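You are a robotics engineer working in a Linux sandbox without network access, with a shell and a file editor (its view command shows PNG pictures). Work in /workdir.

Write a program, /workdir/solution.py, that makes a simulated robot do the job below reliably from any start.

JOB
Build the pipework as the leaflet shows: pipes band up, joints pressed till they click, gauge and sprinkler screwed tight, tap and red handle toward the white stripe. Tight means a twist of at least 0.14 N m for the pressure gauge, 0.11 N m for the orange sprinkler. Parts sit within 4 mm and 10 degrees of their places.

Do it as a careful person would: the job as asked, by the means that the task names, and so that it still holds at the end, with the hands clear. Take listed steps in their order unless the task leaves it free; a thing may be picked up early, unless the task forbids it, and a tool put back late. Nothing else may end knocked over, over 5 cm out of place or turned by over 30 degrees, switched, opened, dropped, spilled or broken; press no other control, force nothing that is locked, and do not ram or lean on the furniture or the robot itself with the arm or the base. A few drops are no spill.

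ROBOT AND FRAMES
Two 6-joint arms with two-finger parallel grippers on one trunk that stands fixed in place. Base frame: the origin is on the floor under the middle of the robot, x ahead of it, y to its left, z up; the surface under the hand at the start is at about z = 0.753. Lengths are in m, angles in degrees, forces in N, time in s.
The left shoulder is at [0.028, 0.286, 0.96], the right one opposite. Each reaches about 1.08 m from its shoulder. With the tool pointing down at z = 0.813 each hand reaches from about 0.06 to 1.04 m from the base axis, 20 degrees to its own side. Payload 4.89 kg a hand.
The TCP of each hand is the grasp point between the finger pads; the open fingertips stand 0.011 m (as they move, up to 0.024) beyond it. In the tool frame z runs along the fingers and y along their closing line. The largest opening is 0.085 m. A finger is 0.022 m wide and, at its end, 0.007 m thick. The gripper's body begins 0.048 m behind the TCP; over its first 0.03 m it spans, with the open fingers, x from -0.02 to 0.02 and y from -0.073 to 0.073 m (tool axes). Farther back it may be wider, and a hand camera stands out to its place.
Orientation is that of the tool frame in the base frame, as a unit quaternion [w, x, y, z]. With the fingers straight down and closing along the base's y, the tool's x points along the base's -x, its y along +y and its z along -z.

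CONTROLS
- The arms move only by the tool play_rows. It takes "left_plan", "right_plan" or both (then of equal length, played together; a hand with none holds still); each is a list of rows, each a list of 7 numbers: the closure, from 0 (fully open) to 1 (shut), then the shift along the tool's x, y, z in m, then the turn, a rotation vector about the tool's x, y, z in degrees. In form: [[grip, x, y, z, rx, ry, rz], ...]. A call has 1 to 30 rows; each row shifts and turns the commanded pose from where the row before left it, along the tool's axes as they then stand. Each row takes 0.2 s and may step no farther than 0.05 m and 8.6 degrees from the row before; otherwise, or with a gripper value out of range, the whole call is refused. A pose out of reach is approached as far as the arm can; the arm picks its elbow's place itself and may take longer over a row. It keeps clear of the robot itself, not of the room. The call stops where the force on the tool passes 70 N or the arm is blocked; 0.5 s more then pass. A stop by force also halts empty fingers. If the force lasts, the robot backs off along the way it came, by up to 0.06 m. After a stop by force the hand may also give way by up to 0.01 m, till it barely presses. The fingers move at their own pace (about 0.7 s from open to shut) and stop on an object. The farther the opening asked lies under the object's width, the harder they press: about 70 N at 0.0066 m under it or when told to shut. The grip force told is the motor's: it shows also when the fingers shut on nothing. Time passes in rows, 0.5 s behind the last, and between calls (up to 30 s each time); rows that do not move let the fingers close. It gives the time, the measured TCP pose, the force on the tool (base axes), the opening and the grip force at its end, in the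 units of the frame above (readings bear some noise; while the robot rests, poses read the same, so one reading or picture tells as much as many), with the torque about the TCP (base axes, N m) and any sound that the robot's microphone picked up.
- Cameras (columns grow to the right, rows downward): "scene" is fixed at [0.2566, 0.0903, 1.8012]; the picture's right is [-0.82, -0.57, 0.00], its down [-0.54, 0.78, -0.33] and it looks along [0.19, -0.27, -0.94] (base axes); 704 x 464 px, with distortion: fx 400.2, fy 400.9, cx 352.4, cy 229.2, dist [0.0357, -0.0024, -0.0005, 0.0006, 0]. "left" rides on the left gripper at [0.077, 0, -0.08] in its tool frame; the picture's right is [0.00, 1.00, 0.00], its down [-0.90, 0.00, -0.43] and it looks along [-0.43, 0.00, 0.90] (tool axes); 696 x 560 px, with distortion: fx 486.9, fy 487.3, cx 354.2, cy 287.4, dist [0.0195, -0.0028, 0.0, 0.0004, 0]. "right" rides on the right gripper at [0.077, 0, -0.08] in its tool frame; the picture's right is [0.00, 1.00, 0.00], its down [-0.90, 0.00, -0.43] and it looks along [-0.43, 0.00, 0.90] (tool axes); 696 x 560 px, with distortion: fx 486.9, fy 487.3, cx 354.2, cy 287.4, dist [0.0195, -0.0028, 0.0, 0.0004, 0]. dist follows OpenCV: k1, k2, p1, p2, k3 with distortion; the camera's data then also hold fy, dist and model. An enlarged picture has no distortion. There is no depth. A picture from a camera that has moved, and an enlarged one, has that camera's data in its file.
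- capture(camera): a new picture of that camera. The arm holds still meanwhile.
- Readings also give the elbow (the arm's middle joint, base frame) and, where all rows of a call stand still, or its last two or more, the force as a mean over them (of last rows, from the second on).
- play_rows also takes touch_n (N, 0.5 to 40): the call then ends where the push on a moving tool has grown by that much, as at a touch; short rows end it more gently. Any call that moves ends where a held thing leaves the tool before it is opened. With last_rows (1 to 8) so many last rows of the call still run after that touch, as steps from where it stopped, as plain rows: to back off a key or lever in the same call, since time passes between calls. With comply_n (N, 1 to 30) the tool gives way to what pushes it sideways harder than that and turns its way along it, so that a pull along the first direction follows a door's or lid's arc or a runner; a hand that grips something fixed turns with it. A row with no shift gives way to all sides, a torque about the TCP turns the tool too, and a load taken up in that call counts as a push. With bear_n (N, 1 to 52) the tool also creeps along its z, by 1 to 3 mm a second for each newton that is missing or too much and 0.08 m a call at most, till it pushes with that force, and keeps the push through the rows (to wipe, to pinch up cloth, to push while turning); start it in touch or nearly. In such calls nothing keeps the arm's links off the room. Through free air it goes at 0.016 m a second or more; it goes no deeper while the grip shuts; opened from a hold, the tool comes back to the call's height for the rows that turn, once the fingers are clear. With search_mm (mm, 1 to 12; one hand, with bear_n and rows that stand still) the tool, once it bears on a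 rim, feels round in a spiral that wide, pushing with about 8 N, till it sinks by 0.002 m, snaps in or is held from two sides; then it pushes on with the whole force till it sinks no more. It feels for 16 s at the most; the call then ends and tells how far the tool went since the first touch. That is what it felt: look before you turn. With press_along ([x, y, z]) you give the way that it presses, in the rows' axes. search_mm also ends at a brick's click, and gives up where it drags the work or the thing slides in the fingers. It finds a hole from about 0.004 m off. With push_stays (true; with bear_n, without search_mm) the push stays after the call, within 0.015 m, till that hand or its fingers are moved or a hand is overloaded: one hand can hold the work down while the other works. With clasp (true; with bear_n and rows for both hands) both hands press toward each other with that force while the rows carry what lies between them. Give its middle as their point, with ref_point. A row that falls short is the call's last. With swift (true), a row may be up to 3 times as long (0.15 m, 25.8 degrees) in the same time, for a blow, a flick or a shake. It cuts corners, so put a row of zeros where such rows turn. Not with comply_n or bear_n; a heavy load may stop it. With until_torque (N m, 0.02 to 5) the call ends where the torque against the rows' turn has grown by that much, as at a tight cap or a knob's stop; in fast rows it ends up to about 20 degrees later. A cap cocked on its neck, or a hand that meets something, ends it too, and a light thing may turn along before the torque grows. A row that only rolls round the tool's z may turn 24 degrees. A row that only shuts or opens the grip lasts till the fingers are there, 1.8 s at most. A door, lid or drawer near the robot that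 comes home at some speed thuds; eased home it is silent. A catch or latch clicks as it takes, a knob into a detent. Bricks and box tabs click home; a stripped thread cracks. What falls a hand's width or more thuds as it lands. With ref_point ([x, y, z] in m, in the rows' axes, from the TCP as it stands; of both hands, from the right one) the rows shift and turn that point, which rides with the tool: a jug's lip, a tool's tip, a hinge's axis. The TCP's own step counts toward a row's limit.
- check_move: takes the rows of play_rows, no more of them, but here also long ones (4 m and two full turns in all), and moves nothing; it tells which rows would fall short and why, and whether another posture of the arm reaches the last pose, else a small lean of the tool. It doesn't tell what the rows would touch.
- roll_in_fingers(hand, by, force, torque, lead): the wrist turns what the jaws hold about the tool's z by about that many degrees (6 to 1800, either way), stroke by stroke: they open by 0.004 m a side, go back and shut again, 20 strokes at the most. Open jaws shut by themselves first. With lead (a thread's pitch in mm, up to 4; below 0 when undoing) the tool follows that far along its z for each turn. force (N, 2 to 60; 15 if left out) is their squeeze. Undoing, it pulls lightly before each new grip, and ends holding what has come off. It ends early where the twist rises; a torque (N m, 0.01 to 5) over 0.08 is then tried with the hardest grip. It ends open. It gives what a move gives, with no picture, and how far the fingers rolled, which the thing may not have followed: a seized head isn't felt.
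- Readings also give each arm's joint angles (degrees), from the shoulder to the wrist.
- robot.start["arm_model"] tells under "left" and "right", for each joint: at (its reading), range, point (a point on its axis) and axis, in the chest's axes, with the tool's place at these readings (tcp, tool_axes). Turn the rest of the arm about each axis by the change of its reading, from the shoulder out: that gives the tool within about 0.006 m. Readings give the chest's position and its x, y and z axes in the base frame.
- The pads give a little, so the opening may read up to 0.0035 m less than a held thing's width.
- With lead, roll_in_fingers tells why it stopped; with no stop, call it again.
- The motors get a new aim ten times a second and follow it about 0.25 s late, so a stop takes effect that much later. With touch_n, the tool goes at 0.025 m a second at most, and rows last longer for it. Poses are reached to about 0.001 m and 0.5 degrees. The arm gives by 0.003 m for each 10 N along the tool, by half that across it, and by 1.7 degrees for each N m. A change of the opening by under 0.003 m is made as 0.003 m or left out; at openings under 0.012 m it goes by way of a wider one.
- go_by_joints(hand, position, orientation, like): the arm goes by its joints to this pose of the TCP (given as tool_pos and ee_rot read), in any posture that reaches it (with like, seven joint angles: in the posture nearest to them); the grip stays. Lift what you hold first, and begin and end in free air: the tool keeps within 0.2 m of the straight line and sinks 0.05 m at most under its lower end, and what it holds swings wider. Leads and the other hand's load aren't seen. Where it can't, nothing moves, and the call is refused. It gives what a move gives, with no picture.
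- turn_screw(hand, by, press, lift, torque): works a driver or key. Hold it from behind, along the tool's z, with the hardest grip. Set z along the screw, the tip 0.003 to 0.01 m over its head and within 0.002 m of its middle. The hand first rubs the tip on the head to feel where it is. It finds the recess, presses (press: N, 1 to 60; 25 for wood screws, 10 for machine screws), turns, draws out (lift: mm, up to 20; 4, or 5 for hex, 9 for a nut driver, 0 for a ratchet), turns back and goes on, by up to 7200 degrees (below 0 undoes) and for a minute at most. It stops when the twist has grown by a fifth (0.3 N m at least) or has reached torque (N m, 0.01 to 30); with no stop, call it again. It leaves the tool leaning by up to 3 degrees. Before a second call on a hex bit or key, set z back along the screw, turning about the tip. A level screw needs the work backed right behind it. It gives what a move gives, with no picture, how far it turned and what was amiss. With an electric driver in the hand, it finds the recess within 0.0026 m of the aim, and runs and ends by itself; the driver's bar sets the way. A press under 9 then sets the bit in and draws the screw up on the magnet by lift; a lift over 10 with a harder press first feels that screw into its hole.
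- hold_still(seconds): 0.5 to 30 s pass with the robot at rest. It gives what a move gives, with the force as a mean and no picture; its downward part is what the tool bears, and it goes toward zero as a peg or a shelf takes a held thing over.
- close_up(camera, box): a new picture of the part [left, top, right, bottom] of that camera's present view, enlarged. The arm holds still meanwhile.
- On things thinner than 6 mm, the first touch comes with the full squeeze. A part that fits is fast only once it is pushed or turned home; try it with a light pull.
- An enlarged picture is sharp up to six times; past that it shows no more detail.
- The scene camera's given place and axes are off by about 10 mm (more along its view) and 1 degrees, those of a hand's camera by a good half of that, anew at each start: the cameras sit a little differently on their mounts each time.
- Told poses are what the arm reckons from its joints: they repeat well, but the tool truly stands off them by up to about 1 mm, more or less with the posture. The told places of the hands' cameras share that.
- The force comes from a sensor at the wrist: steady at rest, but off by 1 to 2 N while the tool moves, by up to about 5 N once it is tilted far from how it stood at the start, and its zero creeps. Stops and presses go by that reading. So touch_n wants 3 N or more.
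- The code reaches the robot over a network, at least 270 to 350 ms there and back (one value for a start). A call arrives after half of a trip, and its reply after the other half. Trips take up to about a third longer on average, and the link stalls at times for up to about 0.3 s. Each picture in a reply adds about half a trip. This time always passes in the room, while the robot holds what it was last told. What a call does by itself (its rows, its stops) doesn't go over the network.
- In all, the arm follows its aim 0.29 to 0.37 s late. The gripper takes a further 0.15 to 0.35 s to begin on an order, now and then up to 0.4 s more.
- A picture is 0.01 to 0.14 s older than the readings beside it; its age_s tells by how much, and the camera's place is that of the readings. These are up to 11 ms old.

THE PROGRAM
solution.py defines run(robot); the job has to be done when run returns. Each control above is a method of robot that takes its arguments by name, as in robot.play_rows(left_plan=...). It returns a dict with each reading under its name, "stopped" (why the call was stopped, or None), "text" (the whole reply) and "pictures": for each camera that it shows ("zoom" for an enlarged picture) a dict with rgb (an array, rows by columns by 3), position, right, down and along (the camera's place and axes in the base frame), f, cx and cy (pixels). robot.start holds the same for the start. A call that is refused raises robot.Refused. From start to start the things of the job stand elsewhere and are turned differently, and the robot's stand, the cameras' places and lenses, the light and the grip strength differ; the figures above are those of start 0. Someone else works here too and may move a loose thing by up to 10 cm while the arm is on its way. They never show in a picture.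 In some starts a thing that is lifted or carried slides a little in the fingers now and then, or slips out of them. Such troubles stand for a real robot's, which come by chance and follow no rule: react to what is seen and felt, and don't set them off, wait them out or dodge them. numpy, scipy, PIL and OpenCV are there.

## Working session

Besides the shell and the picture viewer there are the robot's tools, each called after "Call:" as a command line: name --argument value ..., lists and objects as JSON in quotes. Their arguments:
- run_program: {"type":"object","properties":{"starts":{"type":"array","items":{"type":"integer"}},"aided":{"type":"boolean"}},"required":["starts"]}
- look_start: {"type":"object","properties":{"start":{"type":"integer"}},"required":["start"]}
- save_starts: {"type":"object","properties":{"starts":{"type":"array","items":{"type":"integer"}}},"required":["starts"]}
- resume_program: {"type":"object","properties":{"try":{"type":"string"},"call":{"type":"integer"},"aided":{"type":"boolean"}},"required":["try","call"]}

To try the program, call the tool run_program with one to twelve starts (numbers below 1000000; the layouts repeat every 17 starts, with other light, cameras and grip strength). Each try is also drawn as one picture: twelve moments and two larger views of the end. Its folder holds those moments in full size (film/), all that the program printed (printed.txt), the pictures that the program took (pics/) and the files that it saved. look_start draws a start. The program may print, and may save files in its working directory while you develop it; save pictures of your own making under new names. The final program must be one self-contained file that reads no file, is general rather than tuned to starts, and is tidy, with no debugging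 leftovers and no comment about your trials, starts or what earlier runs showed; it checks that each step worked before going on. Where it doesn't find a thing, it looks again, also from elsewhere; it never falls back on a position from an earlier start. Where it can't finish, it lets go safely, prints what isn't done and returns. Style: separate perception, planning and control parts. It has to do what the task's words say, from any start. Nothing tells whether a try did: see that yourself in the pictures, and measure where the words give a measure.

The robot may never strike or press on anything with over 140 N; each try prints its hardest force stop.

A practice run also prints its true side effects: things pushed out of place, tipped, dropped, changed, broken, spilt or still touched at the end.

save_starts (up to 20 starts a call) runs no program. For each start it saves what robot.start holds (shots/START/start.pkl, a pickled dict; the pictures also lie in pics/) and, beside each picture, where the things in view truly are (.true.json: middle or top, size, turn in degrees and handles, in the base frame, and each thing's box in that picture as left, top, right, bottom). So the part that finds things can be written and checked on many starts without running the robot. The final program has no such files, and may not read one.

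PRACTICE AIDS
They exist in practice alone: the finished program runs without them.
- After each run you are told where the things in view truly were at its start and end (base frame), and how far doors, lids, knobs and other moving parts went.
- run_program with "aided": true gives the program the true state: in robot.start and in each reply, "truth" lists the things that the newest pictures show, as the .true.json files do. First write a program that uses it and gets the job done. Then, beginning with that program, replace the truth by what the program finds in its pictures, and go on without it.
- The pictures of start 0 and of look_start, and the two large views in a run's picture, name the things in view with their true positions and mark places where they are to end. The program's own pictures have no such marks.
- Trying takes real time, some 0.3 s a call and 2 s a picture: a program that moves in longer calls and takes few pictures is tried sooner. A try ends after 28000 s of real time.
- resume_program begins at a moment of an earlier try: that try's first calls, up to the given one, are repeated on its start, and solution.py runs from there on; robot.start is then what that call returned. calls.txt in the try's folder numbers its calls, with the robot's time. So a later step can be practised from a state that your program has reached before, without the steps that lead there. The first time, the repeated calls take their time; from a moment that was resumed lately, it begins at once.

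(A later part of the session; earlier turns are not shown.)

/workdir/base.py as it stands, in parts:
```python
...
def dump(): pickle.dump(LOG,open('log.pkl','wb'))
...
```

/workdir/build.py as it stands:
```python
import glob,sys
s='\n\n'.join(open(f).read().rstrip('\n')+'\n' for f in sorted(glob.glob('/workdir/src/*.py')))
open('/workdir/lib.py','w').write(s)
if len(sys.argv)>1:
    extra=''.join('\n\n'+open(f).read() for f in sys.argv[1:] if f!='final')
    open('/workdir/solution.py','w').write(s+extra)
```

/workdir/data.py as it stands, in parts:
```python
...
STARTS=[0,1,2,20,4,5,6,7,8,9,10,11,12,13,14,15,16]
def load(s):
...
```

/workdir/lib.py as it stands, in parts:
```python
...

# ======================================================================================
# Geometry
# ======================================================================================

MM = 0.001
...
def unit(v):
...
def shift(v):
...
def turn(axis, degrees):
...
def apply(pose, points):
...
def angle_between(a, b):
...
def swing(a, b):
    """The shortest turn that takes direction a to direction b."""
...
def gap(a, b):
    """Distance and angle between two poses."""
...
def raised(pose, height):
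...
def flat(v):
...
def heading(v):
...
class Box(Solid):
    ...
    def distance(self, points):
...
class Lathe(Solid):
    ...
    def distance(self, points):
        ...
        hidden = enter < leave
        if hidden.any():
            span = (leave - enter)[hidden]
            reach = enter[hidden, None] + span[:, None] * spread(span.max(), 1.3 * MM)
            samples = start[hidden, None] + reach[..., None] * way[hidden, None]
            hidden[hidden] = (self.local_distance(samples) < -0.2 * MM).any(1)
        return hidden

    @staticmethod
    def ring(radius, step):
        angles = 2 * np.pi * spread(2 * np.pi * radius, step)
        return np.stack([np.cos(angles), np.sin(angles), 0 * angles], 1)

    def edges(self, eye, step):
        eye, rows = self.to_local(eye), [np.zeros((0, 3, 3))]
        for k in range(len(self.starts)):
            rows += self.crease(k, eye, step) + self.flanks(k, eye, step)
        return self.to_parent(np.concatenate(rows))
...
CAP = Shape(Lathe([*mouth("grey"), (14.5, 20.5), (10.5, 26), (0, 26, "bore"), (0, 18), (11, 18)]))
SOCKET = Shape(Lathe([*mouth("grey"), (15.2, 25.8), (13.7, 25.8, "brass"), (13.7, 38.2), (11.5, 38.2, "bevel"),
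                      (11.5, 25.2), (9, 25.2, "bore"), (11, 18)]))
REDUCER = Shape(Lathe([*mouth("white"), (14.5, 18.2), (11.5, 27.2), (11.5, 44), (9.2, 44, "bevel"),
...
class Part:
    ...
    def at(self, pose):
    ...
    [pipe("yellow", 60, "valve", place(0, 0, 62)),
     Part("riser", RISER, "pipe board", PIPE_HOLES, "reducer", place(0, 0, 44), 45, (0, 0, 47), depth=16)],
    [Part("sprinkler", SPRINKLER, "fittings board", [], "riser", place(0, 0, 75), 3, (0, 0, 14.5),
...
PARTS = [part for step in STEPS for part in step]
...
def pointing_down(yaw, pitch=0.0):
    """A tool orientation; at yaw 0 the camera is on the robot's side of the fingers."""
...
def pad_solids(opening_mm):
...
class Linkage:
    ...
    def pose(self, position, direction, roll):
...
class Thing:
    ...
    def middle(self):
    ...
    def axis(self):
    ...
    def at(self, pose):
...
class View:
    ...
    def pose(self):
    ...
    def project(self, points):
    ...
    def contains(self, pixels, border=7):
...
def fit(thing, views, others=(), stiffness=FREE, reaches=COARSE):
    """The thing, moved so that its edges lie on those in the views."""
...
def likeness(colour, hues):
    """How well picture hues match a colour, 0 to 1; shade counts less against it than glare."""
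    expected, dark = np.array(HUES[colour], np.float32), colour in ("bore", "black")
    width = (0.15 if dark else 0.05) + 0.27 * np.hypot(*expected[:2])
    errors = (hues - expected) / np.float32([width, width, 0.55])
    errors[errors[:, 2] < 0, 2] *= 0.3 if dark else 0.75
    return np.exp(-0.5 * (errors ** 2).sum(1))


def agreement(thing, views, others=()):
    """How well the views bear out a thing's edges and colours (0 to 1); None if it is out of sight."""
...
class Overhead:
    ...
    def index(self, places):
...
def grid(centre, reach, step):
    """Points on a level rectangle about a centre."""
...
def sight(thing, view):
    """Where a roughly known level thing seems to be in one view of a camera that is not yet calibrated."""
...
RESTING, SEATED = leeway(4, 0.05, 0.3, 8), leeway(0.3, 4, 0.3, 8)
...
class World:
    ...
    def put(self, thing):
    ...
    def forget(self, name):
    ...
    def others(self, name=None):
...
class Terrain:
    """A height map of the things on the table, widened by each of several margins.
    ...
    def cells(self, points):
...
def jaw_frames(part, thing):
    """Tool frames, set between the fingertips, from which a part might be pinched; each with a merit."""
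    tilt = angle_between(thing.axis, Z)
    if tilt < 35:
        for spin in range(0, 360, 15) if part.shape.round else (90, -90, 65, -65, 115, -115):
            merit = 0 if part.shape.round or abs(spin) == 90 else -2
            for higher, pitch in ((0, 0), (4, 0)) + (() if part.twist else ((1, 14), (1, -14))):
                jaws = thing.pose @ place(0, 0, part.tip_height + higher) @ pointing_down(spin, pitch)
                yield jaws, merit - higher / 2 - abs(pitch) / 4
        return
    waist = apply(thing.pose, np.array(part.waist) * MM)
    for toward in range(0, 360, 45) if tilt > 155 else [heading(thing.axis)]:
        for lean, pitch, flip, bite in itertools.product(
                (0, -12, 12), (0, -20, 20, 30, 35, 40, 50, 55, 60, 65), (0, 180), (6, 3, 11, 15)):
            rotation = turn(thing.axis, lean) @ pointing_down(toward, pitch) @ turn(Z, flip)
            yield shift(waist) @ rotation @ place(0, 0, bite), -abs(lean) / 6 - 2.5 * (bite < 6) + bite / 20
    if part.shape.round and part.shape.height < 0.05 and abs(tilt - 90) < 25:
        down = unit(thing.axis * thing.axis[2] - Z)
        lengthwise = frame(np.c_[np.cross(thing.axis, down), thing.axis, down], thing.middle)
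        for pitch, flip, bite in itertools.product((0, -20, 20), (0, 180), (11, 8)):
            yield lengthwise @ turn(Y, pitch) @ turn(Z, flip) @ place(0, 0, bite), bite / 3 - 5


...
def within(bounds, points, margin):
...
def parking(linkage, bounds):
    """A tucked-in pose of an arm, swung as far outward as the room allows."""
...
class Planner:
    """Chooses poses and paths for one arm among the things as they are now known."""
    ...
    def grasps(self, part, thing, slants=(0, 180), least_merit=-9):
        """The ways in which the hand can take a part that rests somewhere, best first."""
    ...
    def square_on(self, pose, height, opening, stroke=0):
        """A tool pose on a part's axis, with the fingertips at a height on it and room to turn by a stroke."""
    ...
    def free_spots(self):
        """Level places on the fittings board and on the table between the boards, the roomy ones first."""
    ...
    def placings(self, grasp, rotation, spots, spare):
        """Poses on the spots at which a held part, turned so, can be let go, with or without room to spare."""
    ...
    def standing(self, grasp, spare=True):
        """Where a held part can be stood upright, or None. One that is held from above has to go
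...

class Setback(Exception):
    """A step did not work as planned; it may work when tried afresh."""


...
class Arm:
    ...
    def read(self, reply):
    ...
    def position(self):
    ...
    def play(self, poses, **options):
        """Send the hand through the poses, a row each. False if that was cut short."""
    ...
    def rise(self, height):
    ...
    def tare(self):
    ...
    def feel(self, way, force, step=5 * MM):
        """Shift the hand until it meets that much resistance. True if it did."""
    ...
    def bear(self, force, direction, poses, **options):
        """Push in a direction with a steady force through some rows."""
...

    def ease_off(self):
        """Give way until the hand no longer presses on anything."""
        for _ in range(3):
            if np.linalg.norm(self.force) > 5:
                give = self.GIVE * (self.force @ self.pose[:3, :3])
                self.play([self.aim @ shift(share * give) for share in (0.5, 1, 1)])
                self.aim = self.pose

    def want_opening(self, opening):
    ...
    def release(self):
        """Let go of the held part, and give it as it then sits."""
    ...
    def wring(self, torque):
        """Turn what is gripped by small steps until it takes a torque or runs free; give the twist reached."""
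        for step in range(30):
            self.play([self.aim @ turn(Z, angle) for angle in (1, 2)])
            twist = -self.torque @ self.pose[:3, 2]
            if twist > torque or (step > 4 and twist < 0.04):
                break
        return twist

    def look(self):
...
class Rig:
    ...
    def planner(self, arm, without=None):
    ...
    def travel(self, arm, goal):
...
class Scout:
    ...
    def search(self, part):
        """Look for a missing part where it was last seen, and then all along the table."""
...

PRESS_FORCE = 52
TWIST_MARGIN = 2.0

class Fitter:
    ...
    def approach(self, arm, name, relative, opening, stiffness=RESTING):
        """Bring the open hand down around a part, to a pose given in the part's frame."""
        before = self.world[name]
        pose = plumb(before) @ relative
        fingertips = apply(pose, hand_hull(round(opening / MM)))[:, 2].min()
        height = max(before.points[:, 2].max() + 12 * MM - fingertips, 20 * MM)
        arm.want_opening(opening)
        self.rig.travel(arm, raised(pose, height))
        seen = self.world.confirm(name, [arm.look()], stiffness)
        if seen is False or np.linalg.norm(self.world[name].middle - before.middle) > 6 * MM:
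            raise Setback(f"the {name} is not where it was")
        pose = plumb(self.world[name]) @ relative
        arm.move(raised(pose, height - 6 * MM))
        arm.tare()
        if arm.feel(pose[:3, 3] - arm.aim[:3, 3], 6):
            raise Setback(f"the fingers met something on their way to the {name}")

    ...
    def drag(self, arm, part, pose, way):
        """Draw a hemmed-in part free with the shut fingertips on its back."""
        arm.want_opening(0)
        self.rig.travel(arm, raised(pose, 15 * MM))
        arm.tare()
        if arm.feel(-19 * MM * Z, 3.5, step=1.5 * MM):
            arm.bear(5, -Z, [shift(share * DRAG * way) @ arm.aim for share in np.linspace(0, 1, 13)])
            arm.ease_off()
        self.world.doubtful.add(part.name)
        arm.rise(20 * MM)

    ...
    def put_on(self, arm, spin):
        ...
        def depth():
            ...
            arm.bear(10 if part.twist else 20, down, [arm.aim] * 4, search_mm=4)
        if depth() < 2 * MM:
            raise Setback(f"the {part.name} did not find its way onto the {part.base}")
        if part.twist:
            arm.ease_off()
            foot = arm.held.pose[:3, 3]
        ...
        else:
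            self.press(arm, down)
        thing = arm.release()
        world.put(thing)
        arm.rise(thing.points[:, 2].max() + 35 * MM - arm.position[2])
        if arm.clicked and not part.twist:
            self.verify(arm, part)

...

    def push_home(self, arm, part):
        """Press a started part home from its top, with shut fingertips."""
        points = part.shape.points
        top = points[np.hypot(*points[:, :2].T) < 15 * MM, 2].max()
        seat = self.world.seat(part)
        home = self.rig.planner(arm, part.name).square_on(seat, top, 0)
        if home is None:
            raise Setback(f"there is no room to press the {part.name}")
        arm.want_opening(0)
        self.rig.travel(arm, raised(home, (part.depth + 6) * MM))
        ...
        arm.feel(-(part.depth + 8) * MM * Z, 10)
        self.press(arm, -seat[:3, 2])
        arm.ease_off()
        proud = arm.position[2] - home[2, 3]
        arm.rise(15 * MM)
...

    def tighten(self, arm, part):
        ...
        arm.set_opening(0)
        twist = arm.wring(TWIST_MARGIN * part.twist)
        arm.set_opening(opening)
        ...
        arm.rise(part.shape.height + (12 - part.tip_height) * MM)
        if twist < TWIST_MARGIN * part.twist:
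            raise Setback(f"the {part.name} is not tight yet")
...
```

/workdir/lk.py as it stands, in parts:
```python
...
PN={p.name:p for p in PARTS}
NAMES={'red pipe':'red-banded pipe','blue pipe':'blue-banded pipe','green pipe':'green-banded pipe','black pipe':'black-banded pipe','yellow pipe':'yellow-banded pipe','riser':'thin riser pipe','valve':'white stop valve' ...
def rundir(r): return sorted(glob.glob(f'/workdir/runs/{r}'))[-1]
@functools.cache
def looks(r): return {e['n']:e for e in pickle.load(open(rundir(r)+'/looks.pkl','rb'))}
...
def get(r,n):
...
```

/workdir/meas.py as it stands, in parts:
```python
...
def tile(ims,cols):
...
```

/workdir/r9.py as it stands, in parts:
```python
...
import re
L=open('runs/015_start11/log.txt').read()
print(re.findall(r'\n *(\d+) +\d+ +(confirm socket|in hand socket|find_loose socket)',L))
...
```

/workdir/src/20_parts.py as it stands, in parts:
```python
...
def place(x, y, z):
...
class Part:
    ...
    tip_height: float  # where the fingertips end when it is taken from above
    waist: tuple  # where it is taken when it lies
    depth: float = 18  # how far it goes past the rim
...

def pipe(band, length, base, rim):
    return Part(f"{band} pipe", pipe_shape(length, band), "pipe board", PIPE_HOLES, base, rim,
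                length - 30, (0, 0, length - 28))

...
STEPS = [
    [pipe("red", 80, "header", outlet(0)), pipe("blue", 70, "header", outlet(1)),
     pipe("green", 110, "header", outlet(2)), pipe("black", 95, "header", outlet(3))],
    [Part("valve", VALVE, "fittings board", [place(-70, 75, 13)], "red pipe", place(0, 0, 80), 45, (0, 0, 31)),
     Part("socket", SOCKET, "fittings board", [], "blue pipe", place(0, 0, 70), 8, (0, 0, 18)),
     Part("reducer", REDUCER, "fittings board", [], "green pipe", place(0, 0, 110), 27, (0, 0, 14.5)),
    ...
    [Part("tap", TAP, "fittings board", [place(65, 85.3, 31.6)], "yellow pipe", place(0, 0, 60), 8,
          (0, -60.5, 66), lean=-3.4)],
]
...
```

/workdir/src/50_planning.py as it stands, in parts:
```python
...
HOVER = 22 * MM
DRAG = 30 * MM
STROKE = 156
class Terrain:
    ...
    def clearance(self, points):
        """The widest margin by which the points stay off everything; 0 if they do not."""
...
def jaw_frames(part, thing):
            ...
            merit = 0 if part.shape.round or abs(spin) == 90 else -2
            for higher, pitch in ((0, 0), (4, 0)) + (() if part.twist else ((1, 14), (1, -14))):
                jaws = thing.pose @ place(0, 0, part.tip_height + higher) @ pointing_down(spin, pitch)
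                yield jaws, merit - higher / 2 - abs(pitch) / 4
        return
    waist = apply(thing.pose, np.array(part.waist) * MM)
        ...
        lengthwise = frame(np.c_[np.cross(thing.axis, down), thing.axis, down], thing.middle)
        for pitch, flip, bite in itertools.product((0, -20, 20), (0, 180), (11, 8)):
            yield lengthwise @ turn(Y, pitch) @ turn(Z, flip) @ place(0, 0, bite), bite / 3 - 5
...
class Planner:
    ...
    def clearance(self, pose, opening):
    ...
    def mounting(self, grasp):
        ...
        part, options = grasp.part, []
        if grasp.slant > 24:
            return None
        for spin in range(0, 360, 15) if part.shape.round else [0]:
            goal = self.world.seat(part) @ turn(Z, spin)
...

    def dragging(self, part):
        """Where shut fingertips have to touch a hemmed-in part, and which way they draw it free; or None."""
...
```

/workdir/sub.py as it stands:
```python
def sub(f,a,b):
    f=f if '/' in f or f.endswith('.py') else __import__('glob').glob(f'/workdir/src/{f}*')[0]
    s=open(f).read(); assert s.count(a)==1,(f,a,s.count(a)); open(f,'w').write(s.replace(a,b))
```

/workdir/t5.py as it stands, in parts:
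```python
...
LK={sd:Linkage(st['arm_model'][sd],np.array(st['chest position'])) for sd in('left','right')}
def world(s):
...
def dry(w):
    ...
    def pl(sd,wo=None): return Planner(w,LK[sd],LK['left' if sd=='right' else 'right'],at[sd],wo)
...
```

```bash
cd /workdir && export OMP_NUM_THREADS=1 && cat > /tmp/e3.py <<'E'
import sys; sys.path.insert(0,'/workdir')
from sub import sub
sub('60','''    def ease_off(self):
        """Give way until the hand no longer presses on anything."""
        for _ in range(3):
            if np.linalg.norm(self.force) > 5:
                give = self.GIVE * (self.force @ self.pose[:3, :3])
                self.play([self.aim @ shift(share * give) for share in (0.5, 1, 1)])
                self.aim = self.pose
''','''    def load(self, push):
        """Tension the arm, like a spring, so that the hand pushes with about that force."""
        give = self.GIVE * ((push + self.force) @ self.pose[:3, :3])
        self.play([self.aim @ shift(share * give) for share in (0.4, 0.8, 1, 1)])

    def ease_off(self):
        """Give way until the hand no longer presses on anything."""
        for _ in range(3):
            if np.linalg.norm(self.force) > 5:
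                self.load(np.zeros(3))
        if gap(self.pose, self.aim)[0] > 2 * MM:
            self.aim = self.pose

    def press(self, direction, room):
        """Push harder and harder until a joint clicks, or until the hand has gone farther than it should."""
        start = self.position
        for _ in range(8):
            if self.clicked or (self.position - start) @ direction > room + 3 * MM:
                break
            self.load(direction * np.clip(11 - self.force @ direction, 24, HARDEST_PRESS))
        self.ease_off()
''')
sub('60','''class Setback(Exception):''','''HARDEST_PRESS = 62


class Setback(Exception):''')
sub('60','''# ======================================================================================


HARDEST''','''# ======================================================================================

HARDEST''')
sub('60','''        """Turn what is gripped by small steps until it takes a torque or runs free; give the twist reached."""
        for step in range(30):
            self.play([self.aim @ turn(Z, angle) for angle in (1, 2)])
            twist = -self.torque @ self.pose[:3, 2]
            if twist > torque or (step > 4 and twist < 0.04):
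                break
        return twist
''','''        """Turn what is gripped by small steps. True once it has clearly taken that torque."""
        twists = [0.0]
        while len(twists) < 30 and (len(twists) < 6 or twists[-1] > 0.04):
            self.play([self.aim @ turn(Z, angle) for angle in (1, 2)])
            twists.append(-self.torque @ self.pose[:3, 2])
            if np.mean(twists[-2:]) > torque:
                return True
        return False
''')
sub('70','''PRESS_FORCE = 52
TWIST_MARGIN = 2.0''','''TWIST_MARGIN = 1.6''')
sub('70','twist = arm.wring(','tight = arm.wring(')
sub('70','if twist < TWIST_MARGIN * part.twist:','if not tight:')
sub('70','''            self.press(arm, down)
        thing = arm.release()
        world.put(thing)
        arm.rise(thing.points[:, 2].max() + 35 * MM - arm.position[2])
''','''            arm.press(down, part.depth * MM - depth())
        world.put(part.at(shift(min(depth(), part.depth * MM) * down) @ rim))
        arm.release()
        arm.rise(world[part.name].points[:, 2].max() + 35 * MM - arm.position[2])
''')
s=open('/workdir/src/70_job.py').read()
a=s.index('    @staticmethod\n    def press');b=s.index('    def push_home')
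open('/workdir/src/70_job.py','w').write(s[:a]+s[b:])
sub('70','''        """Press a started part home from its top, with shut fingertips."""
        points = part.shape.points
        top = points[np.hypot(*points[:, :2].T) < 15 * MM, 2].max()
        seat = self.world.seat(part)
        home = self.rig.planner(arm, part.name).square_on(seat, top, 0)
''','''        """Press a started part home with the fingertips on its top."""
        radii, heights = np.hypot(*part.shape.points[:, :2].T), part.shape.points[:, 2]
        top = heights[radii < 15 * MM].max()
        opening = 12 * MM if radii[np.abs(heights - top) < 0.5 * MM].min() > 11 * MM else 0.0
        seat = self.world.seat(part)
        home = self.rig.planner(arm, part.name).square_on(seat, top, opening)
''')
sub('70','''        arm.want_opening(0)
        self.rig.travel(arm, raised(home,''','''        arm.want_opening(opening)
        self.rig.travel(arm, raised(home,''')
sub('70','''        self.press(arm, -seat[:3, 2])
        arm.ease_off()
        proud''','''        arm.press(-seat[:3, 2], arm.position[2] - home[2, 3] + 2 * MM)
        proud''')
sub('20','(11.5, 38.2, "bevel"),\n                      (11.5, 25.2), (9, 25.2, "bore")','(11.5, 38.2),\n                      (11.5, 25.2, "bevel"), (9, 25.2, "bore")')
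sub('20','45, (0, 0, 47), depth=16)]','45, (0, 0, 47))]')
sub('35','''    return np.exp(-0.5 * (errors ** 2).sum(1))
''','''    glare = 0.4 * (hues[:, 2] > 0.15) * (colour == "brass")
    return np.maximum(np.exp(-0.5 * (errors ** 2).sum(1)), glare, dtype=np.float32)
''')
sub('35','0 to 1; shade counts less against it than glare."""','0 to 1, allowing for shade and for the glare of metal."""')
E
python3 /tmp/e3.py && python3 build.py dev.py && cat > t6.py <<'E'
# agreement terms for true things and ghosts (things at places they have left)
from lk import *
import lib
def terms(thing,views,others):
    l=lib.likeness;a=agreement(thing,views,others)
    if a is None: return None
    lib.likeness=lambda c,h:np.ones(len(h));e=agreement(thing,views,others);lib.likeness=l
    return e,a/e
out=[]
for r in sys.argv[1:]:
    old={}
    for n,e in looks(r).items():
        if n<40: continue
        v,w,h,e=get(r,n);v.load=[h] if h else []
        for p in PARTS:
            T=e['T'].get(NAMES[p.name])
            if p.name in w and p not in w.built and p.name not in old: old[p.name]=w[p.name]
            for t in ([w[p.name]] if p.name in w else [])+([old[p.name]] if p in w.built else []):
                d=np.linalg.norm(t.middle-v.eye)
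                if d>.42 or not v.contains(v.project(t.middle),60): continue
                ghost=t is old.get(p.name) and p in w.built
                if not ghost and (not T or np.linalg.norm(t.middle-T['centre'])>.005 or (d>.17 and n%5)): continue
                o=w.others(p.name);x=terms(fit(t,[v],o,RESTING),[v],o)
                if x: out.append((p.name,ghost,d,*x,r,n))
pickle.dump(out,open('/tmp/terms.pkl','wb'))
for p in PARTS:
    s=f'{p.name:12s}'
    for g in (False,True):
        A=np.array([o[3:5] for o in out if o[0]==p.name and o[1]==g]).reshape(-1,2)
        q=(100,90,50) if g else (0,10,50)
        if len(A): s+=f' | {len(A):3d} '+' '.join(k+str(np.round(100*np.percentile(x,q)).astype(int)) for k,x in (('e',A[:,0]),('c',A[:,1]),('a',A.prod(1))))
    print(s)
E
time python3 t6.py 020_start171 020_start175 020_start180 020_start182 020_start186
```

```text
red pipe     |  18 e[22 56 74] c[15 55 89] a[ 9 30 67] |  24 e[57 34 12] c[22 20  5] a[5 2 1]
blue pipe    |  11 e[42 59 76] c[53 62 84] a[22 37 66] |  22 e[22 19 11] c[10  8  4] a[2 1 1]
green pipe   |  24 e[42 65 76] c[27 64 84] a[11 51 66] |   5 e[19 15  8] c[19 18 17] a[3 3 2]
black pipe   |  13 e[51 55 71] c[73 76 89] a[41 45 62] |  10 e[23 20 14] c[22  8  5] a[4 1 1]
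valve        |  24 e[55 59 68] c[61 65 78] a[36 43 51] |  42 e[24 17 13] c[35 24 18] a[5 4 2]
socket       |  32 e[57 62 74] c[10 57 80] a[ 7 36 58] |  20 e[16 13  7] c[30 26  5] a[4 3 0]
reducer      |  42 e[56 62 73] c[61 67 85] a[43 47 59] |  15 e[22 16 13] c[81 51  7] a[7 3 1]
cap          |  20 e[59 59 74] c[73 82 90] a[49 52 63] |  52 e[67 16  9] c[88 36  1] a[36  3  0]
gauge        |  41 e[56 75 84] c[53 77 89] a[40 62 74] |  14 e[39 20 17] c[38 31  5] a[12  5  1]
yellow pipe  |  16 e[67 68 76] c[53 60 69] a[41 42 51]
riser        |  14 e[59 62 73] c[45 65 84] a[27 47 58]
sprinkler    |  28 e[61 62 69] c[43 61 70] a[31 41 48] |   1 e[11 11 11] c[22 22 22] a[2 2 2]
tap          |  28 e[58 60 68] c[52 83 88] a[38 51 60]
real	0m27.035s
user	0m25.421s
sys	0m0.644s
```

```bash
cd /workdir && export OMP_NUM_THREADS=1 && cat > /tmp/e4.py <<'E'
import sys; sys.path.insert(0,'/workdir')
from sub import sub
sub('35','''def agreement(thing, views, others=()):
    """How well the views bear out a thing's edges and colours (0 to 1); None if it is out of sight."""''','''def agreement(thing, views, others=(), trust=0.0):
    """How well the views bear out a thing's edges and colours (0 to 1); None if it is out of sight.
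    The colours count as matching at least as far as it is trusted to be that thing."""''')
sub('35','''np.sqrt(np.sqrt(np.mean(matches) * min(matches))))''','''max(trust, (np.mean(matches) * min(matches)) ** 0.25))''')
sub('40','''        score = agreement(thing, views, others)
        if score is None:''','''        score = agreement(thing, views, others, trust=0.45)
        if score is None:''')
sub('40','''        poses = [self[part.board].pose @ holder for holder in part.holders]
''','''        """The set places where a part could be: on its board, or on its base."""
        poses = [self[part.board].pose @ holder for holder in part.holders]
        if part.base in ("header", *(other.name for other in self.built)):
            poses += [raised(self.seat(part), above * MM) for above in (0, 3, 6)]
''')
E
python3 /tmp/e4.py && python3 build.py dev.py && cat t5.py; rm -f v/a.jpg; python3 lk.py 020_start183:84 020_start183:86
```

```text
# offline planning dry run on the 17 layouts
from data import *
import time,sys
G=pickle.load(open('gt.pkl','rb'));C=pickle.load(open('cal.pkl','rb'))
NAMES={'red pipe':'red-banded pipe','blue pipe':'blue-banded pipe','green pipe':'green-banded pipe','black pipe':'black-banded pipe','yellow pipe':'yellow-banded pipe','riser':'thin riser pipe','valve':'white stop valve','tap':'elbow tap','gauge':'pressure gauge','cap':'pipe end cap','socket':'threaded socket','reducer':'white reducer','sprinkler':'orange sprinkler'}
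st=pickle.load(open('shots/0/start.pkl','rb'))
LK={sd:Linkage(st['arm_model'][sd],np.array(st['chest position'])) for sd in('left','right')}
def world(s):
    w=World();c=C[s]
    for n,k in (('header','H'),('pipe board','PB'),('fittings board','FB')): w.put(Thing(n,FIXTURES[n],c[k]))
    for p in PARTS: w.put(p.at(G[s][NAMES[p.name]]))
    w.set_bounds();b=w.bounds[0];w.bounds[0]=(b[0]+.025*b[1],b[1])
    return w
def dry(w):
    at={sd:parking(LK[sd],w.bounds) for sd in LK};line=''
    def pl(sd,wo=None): return Planner(w,LK[sd],LK['left' if sd=='right' else 'right'],at[sd],wo)
    def choose(pend):
        for t in (Planner.direct_grasp,Planner.staging_grasp,Planner.dragging):
            for k in (0,1):
                for p in pend:
                    sd=('left','right')[(p.board!='pipe board')^k];g=t(pl(sd,p.name),p)
                    if g: return p,sd,k,g
    for step in STEPS:
        for it in range(14):
            pend=[p for p in step if p not in w.built]
            if not pend: break
            ch=choose(pend)
            if not ch: return False,line+f' STUCK {[p.name for p in pend]}'
            p,sd,k,g=ch
            if isinstance(g,tuple):
                t=w[p.name];way=g[1];w.put(t.at(shift(DRAG*(way+(way@t.axis)*flat(t.axis))/2)@t.pose));line+=f' DRAG {p.name} {heading(way):.0f}';continue
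            at[sd]=g.tool(plumb(w[p.name]));w.forget(p.name);P=pl(sd);sp=P.mounting(g)
            if sp is not None:
                w.built.append(p);w.put(p.at(w.seat(p)));at[sd]=g.tool(w.seat(p)@sp)
                if g.merit<4 or k or g.slant>1: line+=f' {p.name}:{sd[0]}{g.merit:.0f}/s{g.slant:.0f}'
            else:
                d=P.staging(g)
                if d is None: return False,line+f' NODEST {p.name}'
                line+=f' {p.name[:4]}{"^~"[int(d[2,2]<.5)]}{sd[0] if k else ""}(m{g.merit:.0f} t{angle_between(at[sd][:3,2],-Z):.0f} s{g.slant:.0f} w{g.width/MM:.0f})';w.put(p.at(d));at[sd]=g.tool(d)
        else: return False,line+' LOOP'
    return True,line
if __name__=='__main__':
  for s in [int(a) for a in sys.argv[1:]] or STARTS:
    t0=time.time();print(s,*dry(world(s)),f'{time.time()-t0:.1f}s')
```

View /workdir/v/a.jpg

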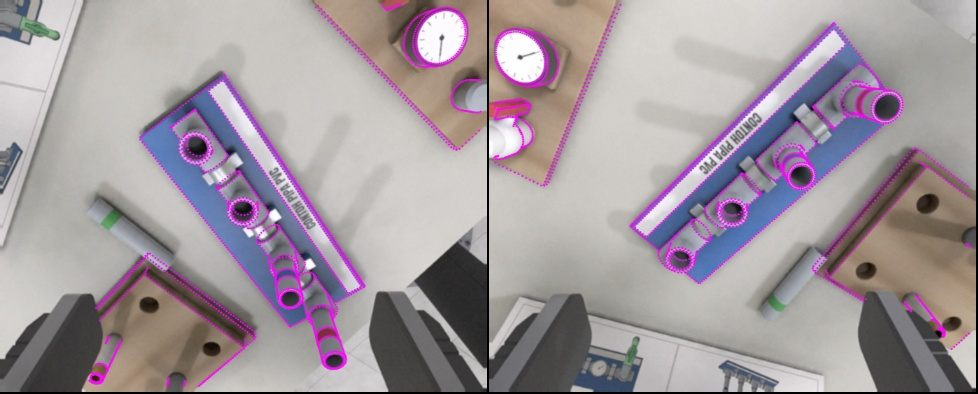

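```bash
cd /workdir && export OMP_NUM_THREADS=1 && cat > /tmp/q.py <<'E'
import sys; sys.path.insert(0,'/workdir')
from t5 import *
from lk import get,PN
v,w,h,e=get('020_start183',109);p=PN['green pipe'];t=w[p.name]
P=Planner(w,LK['left'],LK['right'],e['tool'],p.name)
t0=time.time();gs=P.grasps(p,t);print(len(gs),time.time()-t0,[(round(g.slant),round(g.merit,1)) for g in gs[:12]])
print(len(P.free_spots),np.round(P.free_spots[:8],2).tolist())
g=gs[0];t0=time.time()
L=list(itertools.islice(P.placings(g,swing(flat(g.hold[2,:3]),-Z),P.free_spots,True),80));print(len(L),time.time()-t0)
for pose in L[:80:16]:
    t0=time.time();G2=P.grasps(p,p.at(pose),(25,66),0);print(np.round(pose[:3,3],2),[(round(g.slant),round(g.merit,1),P.standing(g) is not None) for g in G2[:4]],round(time.time()-t0,2))
E
python3 /tmp/q.py
```

```text
7 0.14195728302001953 [(90, np.float64(7.2)), (90, np.float64(4.6)), (110, np.float64(4.2)), (70, np.float64(4.2)), (90, np.float64(2.4)), (90, np.float64(2.3)), (90, np.float64(-1.1))]
40 [[0.71, 0.27, 0.75], [0.74, 0.29, 0.75], [0.74, 0.32, 0.75], [0.65, 0.27, 0.75], [0.75, 0.26, 0.75], [0.65, 0.07, 0.75], [0.68, 0.06, 0.75], [0.74, 0.06, 0.75]]
80 0.1876659393310547
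[0.66 0.26 0.76] [] 0.03
[0.8  0.07 0.76] [] 0.06
[0.54 0.1  0.76] [] 0.04
[0.63 0.02 0.76] [] 0.04
[ 0.56 -0.    0.76] [] 0.08
```

```bash
cd /workdir && export OMP_NUM_THREADS=1 && cat > t7.py <<'E'
# Monte Carlo: drop a part near its carry path, dry-run the planner.  t7.py count [part names]
from t5 import *
from scipy.spatial import ConvexHull
def rest(shape,rng):
    P=shape.points;P=P[ConvexHull(P).vertices]-P.mean(0);d=unit(rng.normal(size=3))
    for s in np.geomspace(.25,.002,150):
        c=unit(d+s*rng.normal(size=(20,3)));c=np.r_[c,[d]];d=c[(P@c.T).max(0).argmin()]
    return turn(Z,rng.uniform(0,360))@swing(d,-Z)
def case(seed,p):
    rng=np.random.default_rng(seed);w=world(STARTS[seed%17])
    step=[s for s in STEPS if p in s][0]
    for q in PARTS[:PARTS.index(step[-1])+1]:
        if q is not p: w.built.append(q);w.put(q.at(w.seat(q)))
    a,b=w[p.name].middle,w.seat(p)[:3,3];w.forget(p.name);T=Terrain(w.others(),w.table)
    def ok(t):
        h=T.heights[T.cells(t.points)];low=t.points[:,2]<t.points[:,2].min()+.001
        return (h<t.points[:,2]+.0012).all() and (h[low]>t.points[low,2]-.003).all() and within(w.bounds,t.points,.005)
    while 1:
        R=rest(p.shape,rng);c=a+rng.uniform(0,1)*(b-a)+rng.normal(size=3)*.06
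        t=p.at(shift(c)@R@shift(-p.shape.middle));z=T.heights[T.cells(c)]
        if z>w.table+.03: continue
        t=t.at(raised(t.pose,z-t.points[:,2].min()))
        if ok(t): break
    if p.shape.round and abs(t.axis[2])<.8 and rng.uniform()<.7:
        way=unit(np.cross(t.axis,Z))*rng.choice([-1,1])*MM
        for k in range(70):
            if ok(t.at(shift(way)@t.pose)): t=t.at(shift(way)@t.pose)
    w.put(t);return w
def solve(w,p):
    import t5
    t5.STEPS=[[p]];return dry(w)
if __name__=='__main__':
  for p in PARTS:
    if sys.argv[2:] and p.name.split()[0] not in sys.argv[2:]: continue
    bad=[];t0=time.time();n=0;dr=0
    for seed in range(int(sys.argv[1])):
        w=case(seed,p);tilt=angle_between(w[p.name].axis,Z);good,line=solve(w,p);n+=line.count('(m');dr+='DRAG' in line
        if not good: bad.append(f'{seed}:t{tilt:.0f}'+('D'*min(2,line.count('DRAG')))+'~'*min(2,line.count('~'))+line.split(' [')[0].split()[-1][:2])
    print(f'{p.name} moves {n} drags {dr} {time.time()-t0:.0f}s FAIL',*bad,flush=True)
E
cat > /tmp/e5.py <<'E'
import sys; sys.path.insert(0,'/workdir')
from sub import sub
sub('50','''    waist = apply(thing.pose, np.array(part.waist) * MM)
    for toward in range(0, 360, 45) if tilt > 155 else [heading(thing.axis)]:
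        for lean, pitch, flip, bite in itertools.product(
                (0, -12, 12), (0, -20, 20, 30, 35, 40, 50, 55, 60, 65), (0, 180), (6, 3, 11, 15)):
            rotation = turn(thing.axis, lean) @ pointing_down(toward, pitch) @ turn(Z, flip)
            yield shift(waist) @ rotation @ place(0, 0, bite), -abs(lean) / 6 - 2.5 * (bite < 6) + bite / 20
    if part.shape.round and part.shape.height < 0.05 and abs(tilt - 90) < 25:
''','''    slender = part.shape.round and part.shape.height > 0.05
    bites = {6: 0.3, 3: 0.2, 0: 0.1, -3: 0} if slender else {6: 0.3, 3: -2.4, 11: 0.5, 15: 0.7}
    for (rank, waist), toward, lean, pitch, flip, (bite, merit) in itertools.product(
            enumerate(apply(thing.pose, np.array(part.waists) * MM)),
            range(0, 360, 45) if tilt > 155 else [heading(thing.axis)],
            (0, -12, 12), (0, -20, 20, 30, 35, 40, 50, 55, 60, 65), (0, 180), bites.items()):
        if bite * np.cos(np.radians(pitch)) + 11 * abs(np.sin(np.radians(pitch))) > 2.9 + slender:
            rotation = turn(thing.axis, lean) @ pointing_down(toward, pitch) @ turn(Z, flip)
            yield shift(waist) @ rotation @ place(0, 0, bite), merit - abs(lean) / 6 - rank
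    if part.shape.round and not slender and abs(tilt - 90) < 25:
''')
import re
f='/workdir/src/20_parts.py';s=open(f).read()
s=s.replace('waist: tuple  # where it is taken when it lies','waists: list  # where it may be taken when it lies')
s=s.replace('length - 30, (0, 0, length - 28))','length - 30, on_axis(length - 28, length - 12, 18))')
s=s.replace('45, (0, 0, 47))','45, on_axis(47, 60, 18))').replace('45, (0, 0, 31))','45, on_axis(31))').replace('(0, -60.5, 66), lean','[(0, -60.5, 66)], lean')
s=re.sub(r', (\d+), \(0, 0, ([\d.]+)\)(\)|,\n)',r', \1, on_axis(\2)\3',s)
s=s.replace('def pipe(band','def on_axis(*heights):\n    return [(0, 0, height) for height in heights]\n\n\ndef pipe(band')
open(f,'w').write(s)
E
python3 /tmp/e5.py && python3 build.py dev.py && grep -c on_axis src/20*; (timeout 500 python3 t7.py 24 green valve socket reducer cap > /tmp/a.txt 2>&1 & timeout 500 python3 t7.py 24 gauge yellow riser sprinkler tap; wait; cat /tmp/a.txt)
```

```text
9
gauge moves 25 drags 0 46s FAIL 2:t56ST 13:t56ST
yellow pipe moves 27 drags 1 50s FAIL 5:t90ST
riser moves 23 drags 6 167s FAIL 1:t90DDLO 4:t90ST 6:t90ST 12:t90ST 18:t90ST 19:t90DST 22:t90ST
sprinkler moves 29 drags 1 64s FAIL 2:t0ST 5:t92ST 18:t92ST 22:t92ST
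tap moves 28 drags 2 29s FAIL
green pipe moves 30 drags 1 47s FAIL
valve moves 38 drags 0 31s FAIL
socket moves 35 drags 1 67s FAIL 3:t89ST 23:t89ST
reducer moves 34 drags 0 43s FAIL 4:t97ST 22:t96ST
cap moves 32 drags 0 88s FAIL 5:t90ST 21:t180ST
```

```bash
cd /workdir && export OMP_NUM_THREADS=1 && cat > t8.py <<'E'
# draw MC cases: t8.py name:seed ...
from t7 import *
PN={p.name.split()[0]:p for p in PARTS};ims=[]
for a in sys.argv[1:]:
    n,seed=a.split(':');p=PN[n];w=case(int(seed),p);t=w[p.name];T=Terrain(w.others(),w.table)
    g=grid(t.middle,.12,.001);N=int(len(g)**.5);h=(T.heights[T.cells(g)]-w.table).reshape(N,N)
    im=cv2.applyColorMap(np.uint8(255*np.clip(h/.2,0,1)**.5),cv2.COLORMAP_TURBO)
    cnt=[len(Planner(w,LK[s],LK[o],parking(LK[s],w.bounds),p.name).grasps(p,t)) for s,o in (('left','right'),('right','left'))]
    im=np.ascontiguousarray(im.transpose(1,0,2)[::-1,::-1]);cv2.putText(im,f'{a} {t.middle[0]:.2f} {t.middle[1]:.2f} {cnt}',(2,12),0,.4,(255,255,255));ims.append(im)
cv2.imwrite('v/a.jpg',tile(ims,4))
E
rm -f v/a.jpg; python3 t8.py gauge:2 gauge:13 yellow:5 riser:1 riser:4 riser:6 riser:12 sprinkler:2 sprinkler:18 sprinkler:22 socket:3 socket:23 reducer:4 reducer:22 cap:5 cap:21
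```

```text
(no output)
```

View /workdir/v/a.jpg

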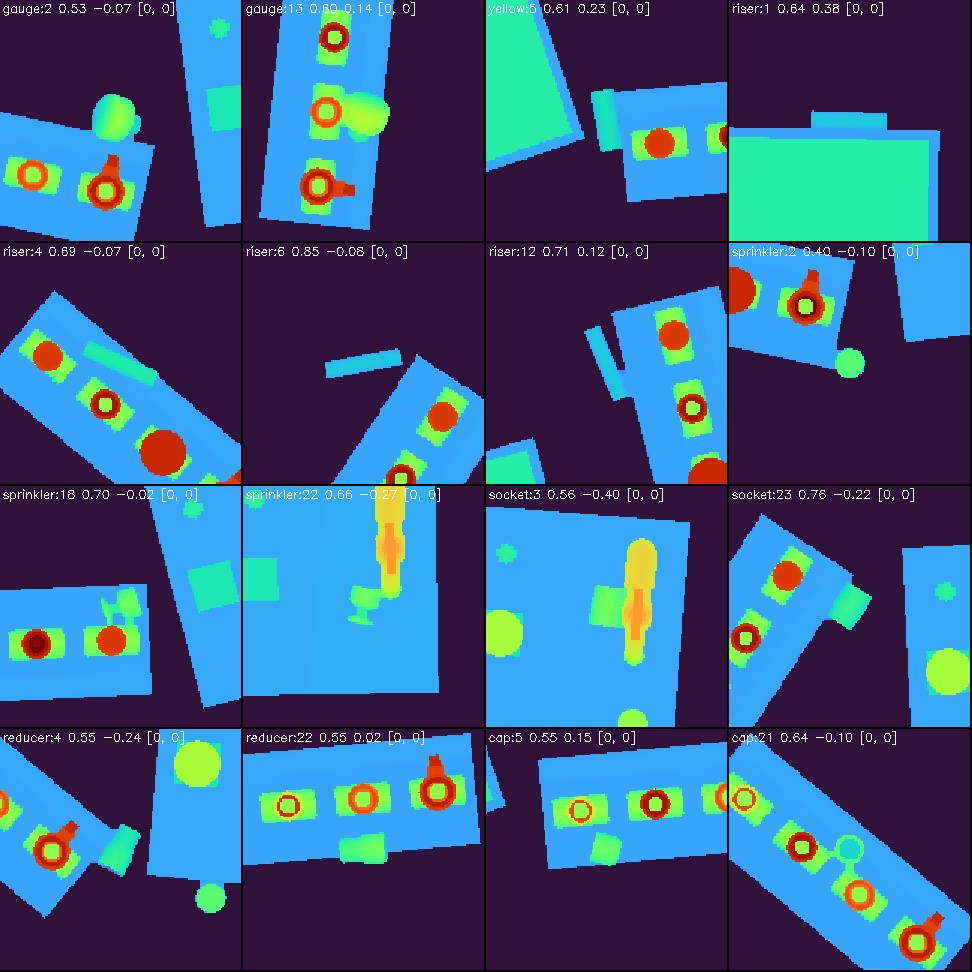

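```bash
cd /workdir && export OMP_NUM_THREADS=1 && cat > /tmp/e6.py <<'E'
import sys; sys.path.insert(0,'/workdir')
from sub import sub
f='/workdir/src/50_planning.py';s=open(f).read()
s=s[:s.index('    def dragging')]+'''    def ways_out(self, part):
        """The directions in which a hemmed-in part can slide, the most promising first."""
        thing, options = self.world[part.name], []
        upper = thing.points[thing.points[:, 2] > thing.points[:, 2].min() + 4 * MM]
        ends = [self.world[name].middle for name in ("pipe board", "fittings board")]
        for angle in range(0, 360, 30):
            way = turn(Z, heading(thing.axis) + angle)[:3, 0]
            swept = np.concatenate([upper + share * DRAG * way for share in (0.3, 0.6, 1)])
            if all(other.distance(swept).min() > -3 * MM for other in self.world.others(part.name)):
                goal = thing.middle + DRAG * way
                crowding = self.terrain.heights[self.terrain.cells(grid(goal, 0.06, 4 * MM))] - thing.middle[2]
                astray = abs(np.cross(unit(ends[1] - ends[0]), goal - ends[0])[2])
                options.append((np.maximum(crowding, -0.02).mean() + 0.1 * max(0, astray - 0.1), way))
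        return [way for _, way in sorted(options, key=lambda option: option[0])]

    def dragging(self, part):
        """Where shut fingertips come down, behind or on a hemmed-in part, and which way they move it; or None."""
        thing, unmoved = self.world[part.name], Planner(self.world, self.linkage, self.partner, self.start)
        points, pads = thing.points, np.concatenate([pad.corners() for pad in pad_solids(0)])
        middle = points[np.linalg.norm(flat(points - thing.middle), axis=1) < 12 * MM]
        top, foot = middle[middle[:, 2].argmax()], np.r_[thing.middle[:2], points[:, 2].min()]
        for way, behind, pitch, yaw in itertools.product(
                self.ways_out(part), (True, False), (0, 20, -20, 35, -35, -50), range(0, 360, 45)):
            tool = pointing_down(heading(way) + yaw, pitch)
            corners = apply(tool, pads)
            tip = corners[corners[:, 2] < corners[:, 2].min() + MM]
            rear = ((points - foot) @ way).min() - np.ptp(tip @ way) / 2 - 4 * MM
            tool[:3, 3] = (foot + rear * way + 5 * MM * Z if behind else top - 4 * MM * (way + Z)) - tip.mean(0)
            if (all(self.clearance(shift(share * DRAG * way) @ tool, 0) > 0 for share in (0, 0.3, 0.6, 1))
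                    and unmoved.clearance(tool if behind else raised(tool, 12 * MM), 0) > 0):
                return tool, way
        return None
'''
open(f,'w').write(s)
sub('50','DRAG = 30 * MM','DRAG = 36 * MM')
sub('50','itertools.product((0, -20, 20), (0, 180), (11, 8)):','itertools.product((0, -20, 20, -40, 40), (0, 180), (11, 8, 5)):')
sub('50','''            for higher, pitch in ((0, 0), (4, 0)) + (() if part.twist else ((1, 14), (1, -14))):
                jaws = thing.pose @ place(0, 0, part.tip_height + higher) @ pointing_down(spin, pitch)
                yield jaws, merit - higher / 2 - abs(pitch) / 4
''','''            for higher, pitch in ((0, 0), (4, 0), (1, 14), (1, -14), (6, 32), (6, -32)):
                jaws = thing.pose @ place(0, 0, part.tip_height + higher) @ pointing_down(spin, pitch)
                yield jaws, merit - higher / 2 - min(abs(pitch), 16) / 4
''')
sub('50','''        if grasp.slant > 24:
            return None
        for spin''','''        if grasp.slant > (10 if part.twist else 24):
            return None
        for spin''')
sub('70','''        """Draw a hemmed-in part free with the shut fingertips on its back."""
        arm.want_opening(0)
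        self.rig.travel(arm, raised(pose, 15 * MM))
        arm.tare()
        if arm.feel(-19 * MM * Z, 3.5, step=1.5 * MM):
            arm.bear(5, -Z, [shift(share * DRAG * way) @ arm.aim for share in np.linspace(0, 1, 13)])
            arm.ease_off()
''','''        """Move a hemmed-in part into the open with the shut fingertips, from behind it or on its back."""
        arm.want_opening(0)
        self.rig.travel(arm, raised(pose, 30 * MM))
        arm.tare()
        if arm.feel(-30 * MM * Z, 3.5, step=1.5 * MM):
            arm.bear(5, -Z, [shift(share * DRAG * way) @ arm.aim for share in np.linspace(0, 1, 15)])
        else:
            arm.feel(DRAG * way, 5, step=2.5 * MM)
        arm.ease_off()
''')
sub('t5.py','shift(DRAG*(way+(way@t.axis)*flat(t.axis))/2)@t.pose));','shift(.8*DRAG*way)@t.pose));t=w[p.name];T=pl(sd,p.name).terrain;q=t.points;hh=T.heights[T.cells(q)];hh=np.where(hh>q[:,2].min()+.002,w.table,hh);w.put(t.at(raised(t.pose,(hh-q[:,2]).max())));')
E
python3 /tmp/e6.py && python3 build.py dev.py; (timeout 550 python3 t7.py 24 green valve socket reducer cap > /tmp/a.txt 2>&1 & timeout 550 python3 t7.py 24 gauge yellow riser sprinkler tap; wait; cat /tmp/a.txt)
```

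```text
gauge moves 25 drags 2 42s FAIL
yellow pipe moves 27 drags 2 43s FAIL
riser moves 33 drags 10 64s FAIL 18:t90ST
sprinkler moves 35 drags 4 70s FAIL
tap moves 27 drags 2 34s FAIL 12:t89DDLO
green pipe moves 29 drags 1 43s FAIL
valve moves 38 drags 0 31s FAIL
socket moves 39 drags 1 52s FAIL
reducer moves 38 drags 0 35s FAIL
cap moves 36 drags 1 62s FAIL
```

```bash
cd /workdir && export OMP_NUM_THREADS=1 && python3 t5.py | cut -c1-230
```

```text
0 True  DRAG socket 98 sock^(m6 t30 s42 w30) redu~(m7 t0 s96 w29) redu^(m4 t30 s60 w29) 5.7s
1 True  sock^(m6 t30 s61 w30) redu~(m4 t5 s90 w44) redu^(m5 t30 s60 w29) spri^(m6 t30 s62 w29) tap:r1/s14 4.5s
2 True  redu^(m6 t30 s65 w29) 2.7s
20 True  sock~(m7 t0 s90 w30) sock^(m5 t30 s60 w30) redu~(m6 t0 s95 w29) redu^(m6 t30 s60 w29) tap:r2/s0 4.6s
4 True  sock^(m6 t50 s42 w30) redu^(m6 t35 s61 w29) 3.3s
5 True  sock~(m6 t1 s90 w38) sock^(m5 t30 s60 w30) redu~(m7 t0 s96 w29) redu^(m7 t30 s60 w29) 6.0s
6 True  black pipe:l3/s14 redu~(m7 t0 s97 w29) redu^(m6 t30 s60 w29) riser:l3/s14 sprinkler:r3/s0 3.9s
7 True  redu^(m3 t35 s60 w29) yellow pipe:l3/s14 2.7s
8 True  green pipe:l3/s14 black pipe:r7/s0 sock~(m6 t20 s70 w30) sock^(m5 t30 s60 w30) redu~(m3 t7 s90 w44) redu^(m4 t30 s60 w29) riser:l3/s14 5.3s
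9 True  sock~(m7 t20 s109 w30) sock^(m6 t30 s60 w30) redu~(m7 t0 s95 w29) redu^(m6 t30 s60 w29) 5.4s
10 True  sock^(m4 t30 s61 w30) redu~(m4 t0 s95 w29) redu^(m7 t30 s60 w29) spri^(m6 t30 s60 w29) 4.5s
11 True  sock^(m4 t32 s42 w30) redu^(m7 t35 s62 w29) spri^(m7 t30 s61 w29) 3.6s
12 True  sock~(m4 t20 s90 w38) sock^(m4 t30 s60 w30) redu~(m7 t0 s98 w29) redu^(m7 t30 s60 w29) sprinkler:r1/s0 5.2s
13 True  cap:r3/s14 sock^(m6 t30 s59 w30) redu^(m6 t35 s61 w29) sprinkler:l7/s0 3.0s
14 True  sock~(m7 t0 s90 w30) sock^(m7 t30 s60 w30) redu~(m7 t0 s96 w29) redu^(m6 t30 s60 w29) spri^(m6 t30 s61 w29) 5.9s
15 True  sock~(m4 t12 s90 w30) sock^(m6 t30 s60 w30) redu~(m4 t12 s97 w29) redu^(m6 t30 s60 w29) spri^(m6 t30 s62 w29) 5.5s
16 True  valve:r1/s14 sock~(m5 t12 s89 w30) sock^(m5 t50 s40 w30) redu^(m6 t30 s65 w29) tap^(m6 t0 s0 w29) tap:l3/s14 4.2s
```

```bash
cd /workdir && cat > ih.py <<'E'
# in-hand oddities: ih.py RUNPREFIX
import re,glob,sys,numpy as np
n=0
for d in sorted(glob.glob(f'/workdir/runs/{sys.argv[1]}*')):
    for l in open(d+'/log.txt'):
        if 'in hand' in l:
            n+=1;sc=float(re.search(r' (\d\.\d\d) ',l)[1]);g=lambda k:np.array((re.search(k+r'\[(.*?)\]',l) or [0,'0'])[1].split(),float)
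            if sc<.3 or 'None' in l or abs(g('foot')).max()>2.2 or abs(g('err')).max()>2.4 or abs(g('rot')).max()>4: print(d.split('start')[1],re.sub(' +',' ',re.sub(r'mid\[.*?\] | \[\d.*?\]|in hand','',l.strip())))
print(n)
E
python3 ih.py 020
```

```text
171 330 814 sprinkler 0.41 foot[-1.3 0.2 -2.0] rot[-0.1 -5.1 0.0] t5 err[-1.4 0.7 -0.1] T0
171 368 974 tap 0.27 foot[-0.5 0.2 -2.1] rot[-0.1 -0.9 -0.3] t1 err[0.7 0.3 0.6] T1
174 152 346 socket 0.24 foot[0.1 -0.7 -0.2] rot[0.3 0.2 0.5] t1 err[0.8 -0.9 -0.6] T1
180 112 259 valve 0.51 foot[-5.9 0.8 3.5] rot[0.2 -6.3 0.2] t7 err[0.9 -0.4 -2.6] T8
180 331 825 sprinkler 0.48 foot[-0.4 -0.2 -2.9] rot[0.1 -3.8 0.2] t4 err[-0.1 -0.6 0.8] T3
186 132 289 cap 0.73 foot[-1.1 0.4 0.3] rot[-0.0 -4.4 0.0] t5 err[-1.8 0.4 0.5] T0
126
```

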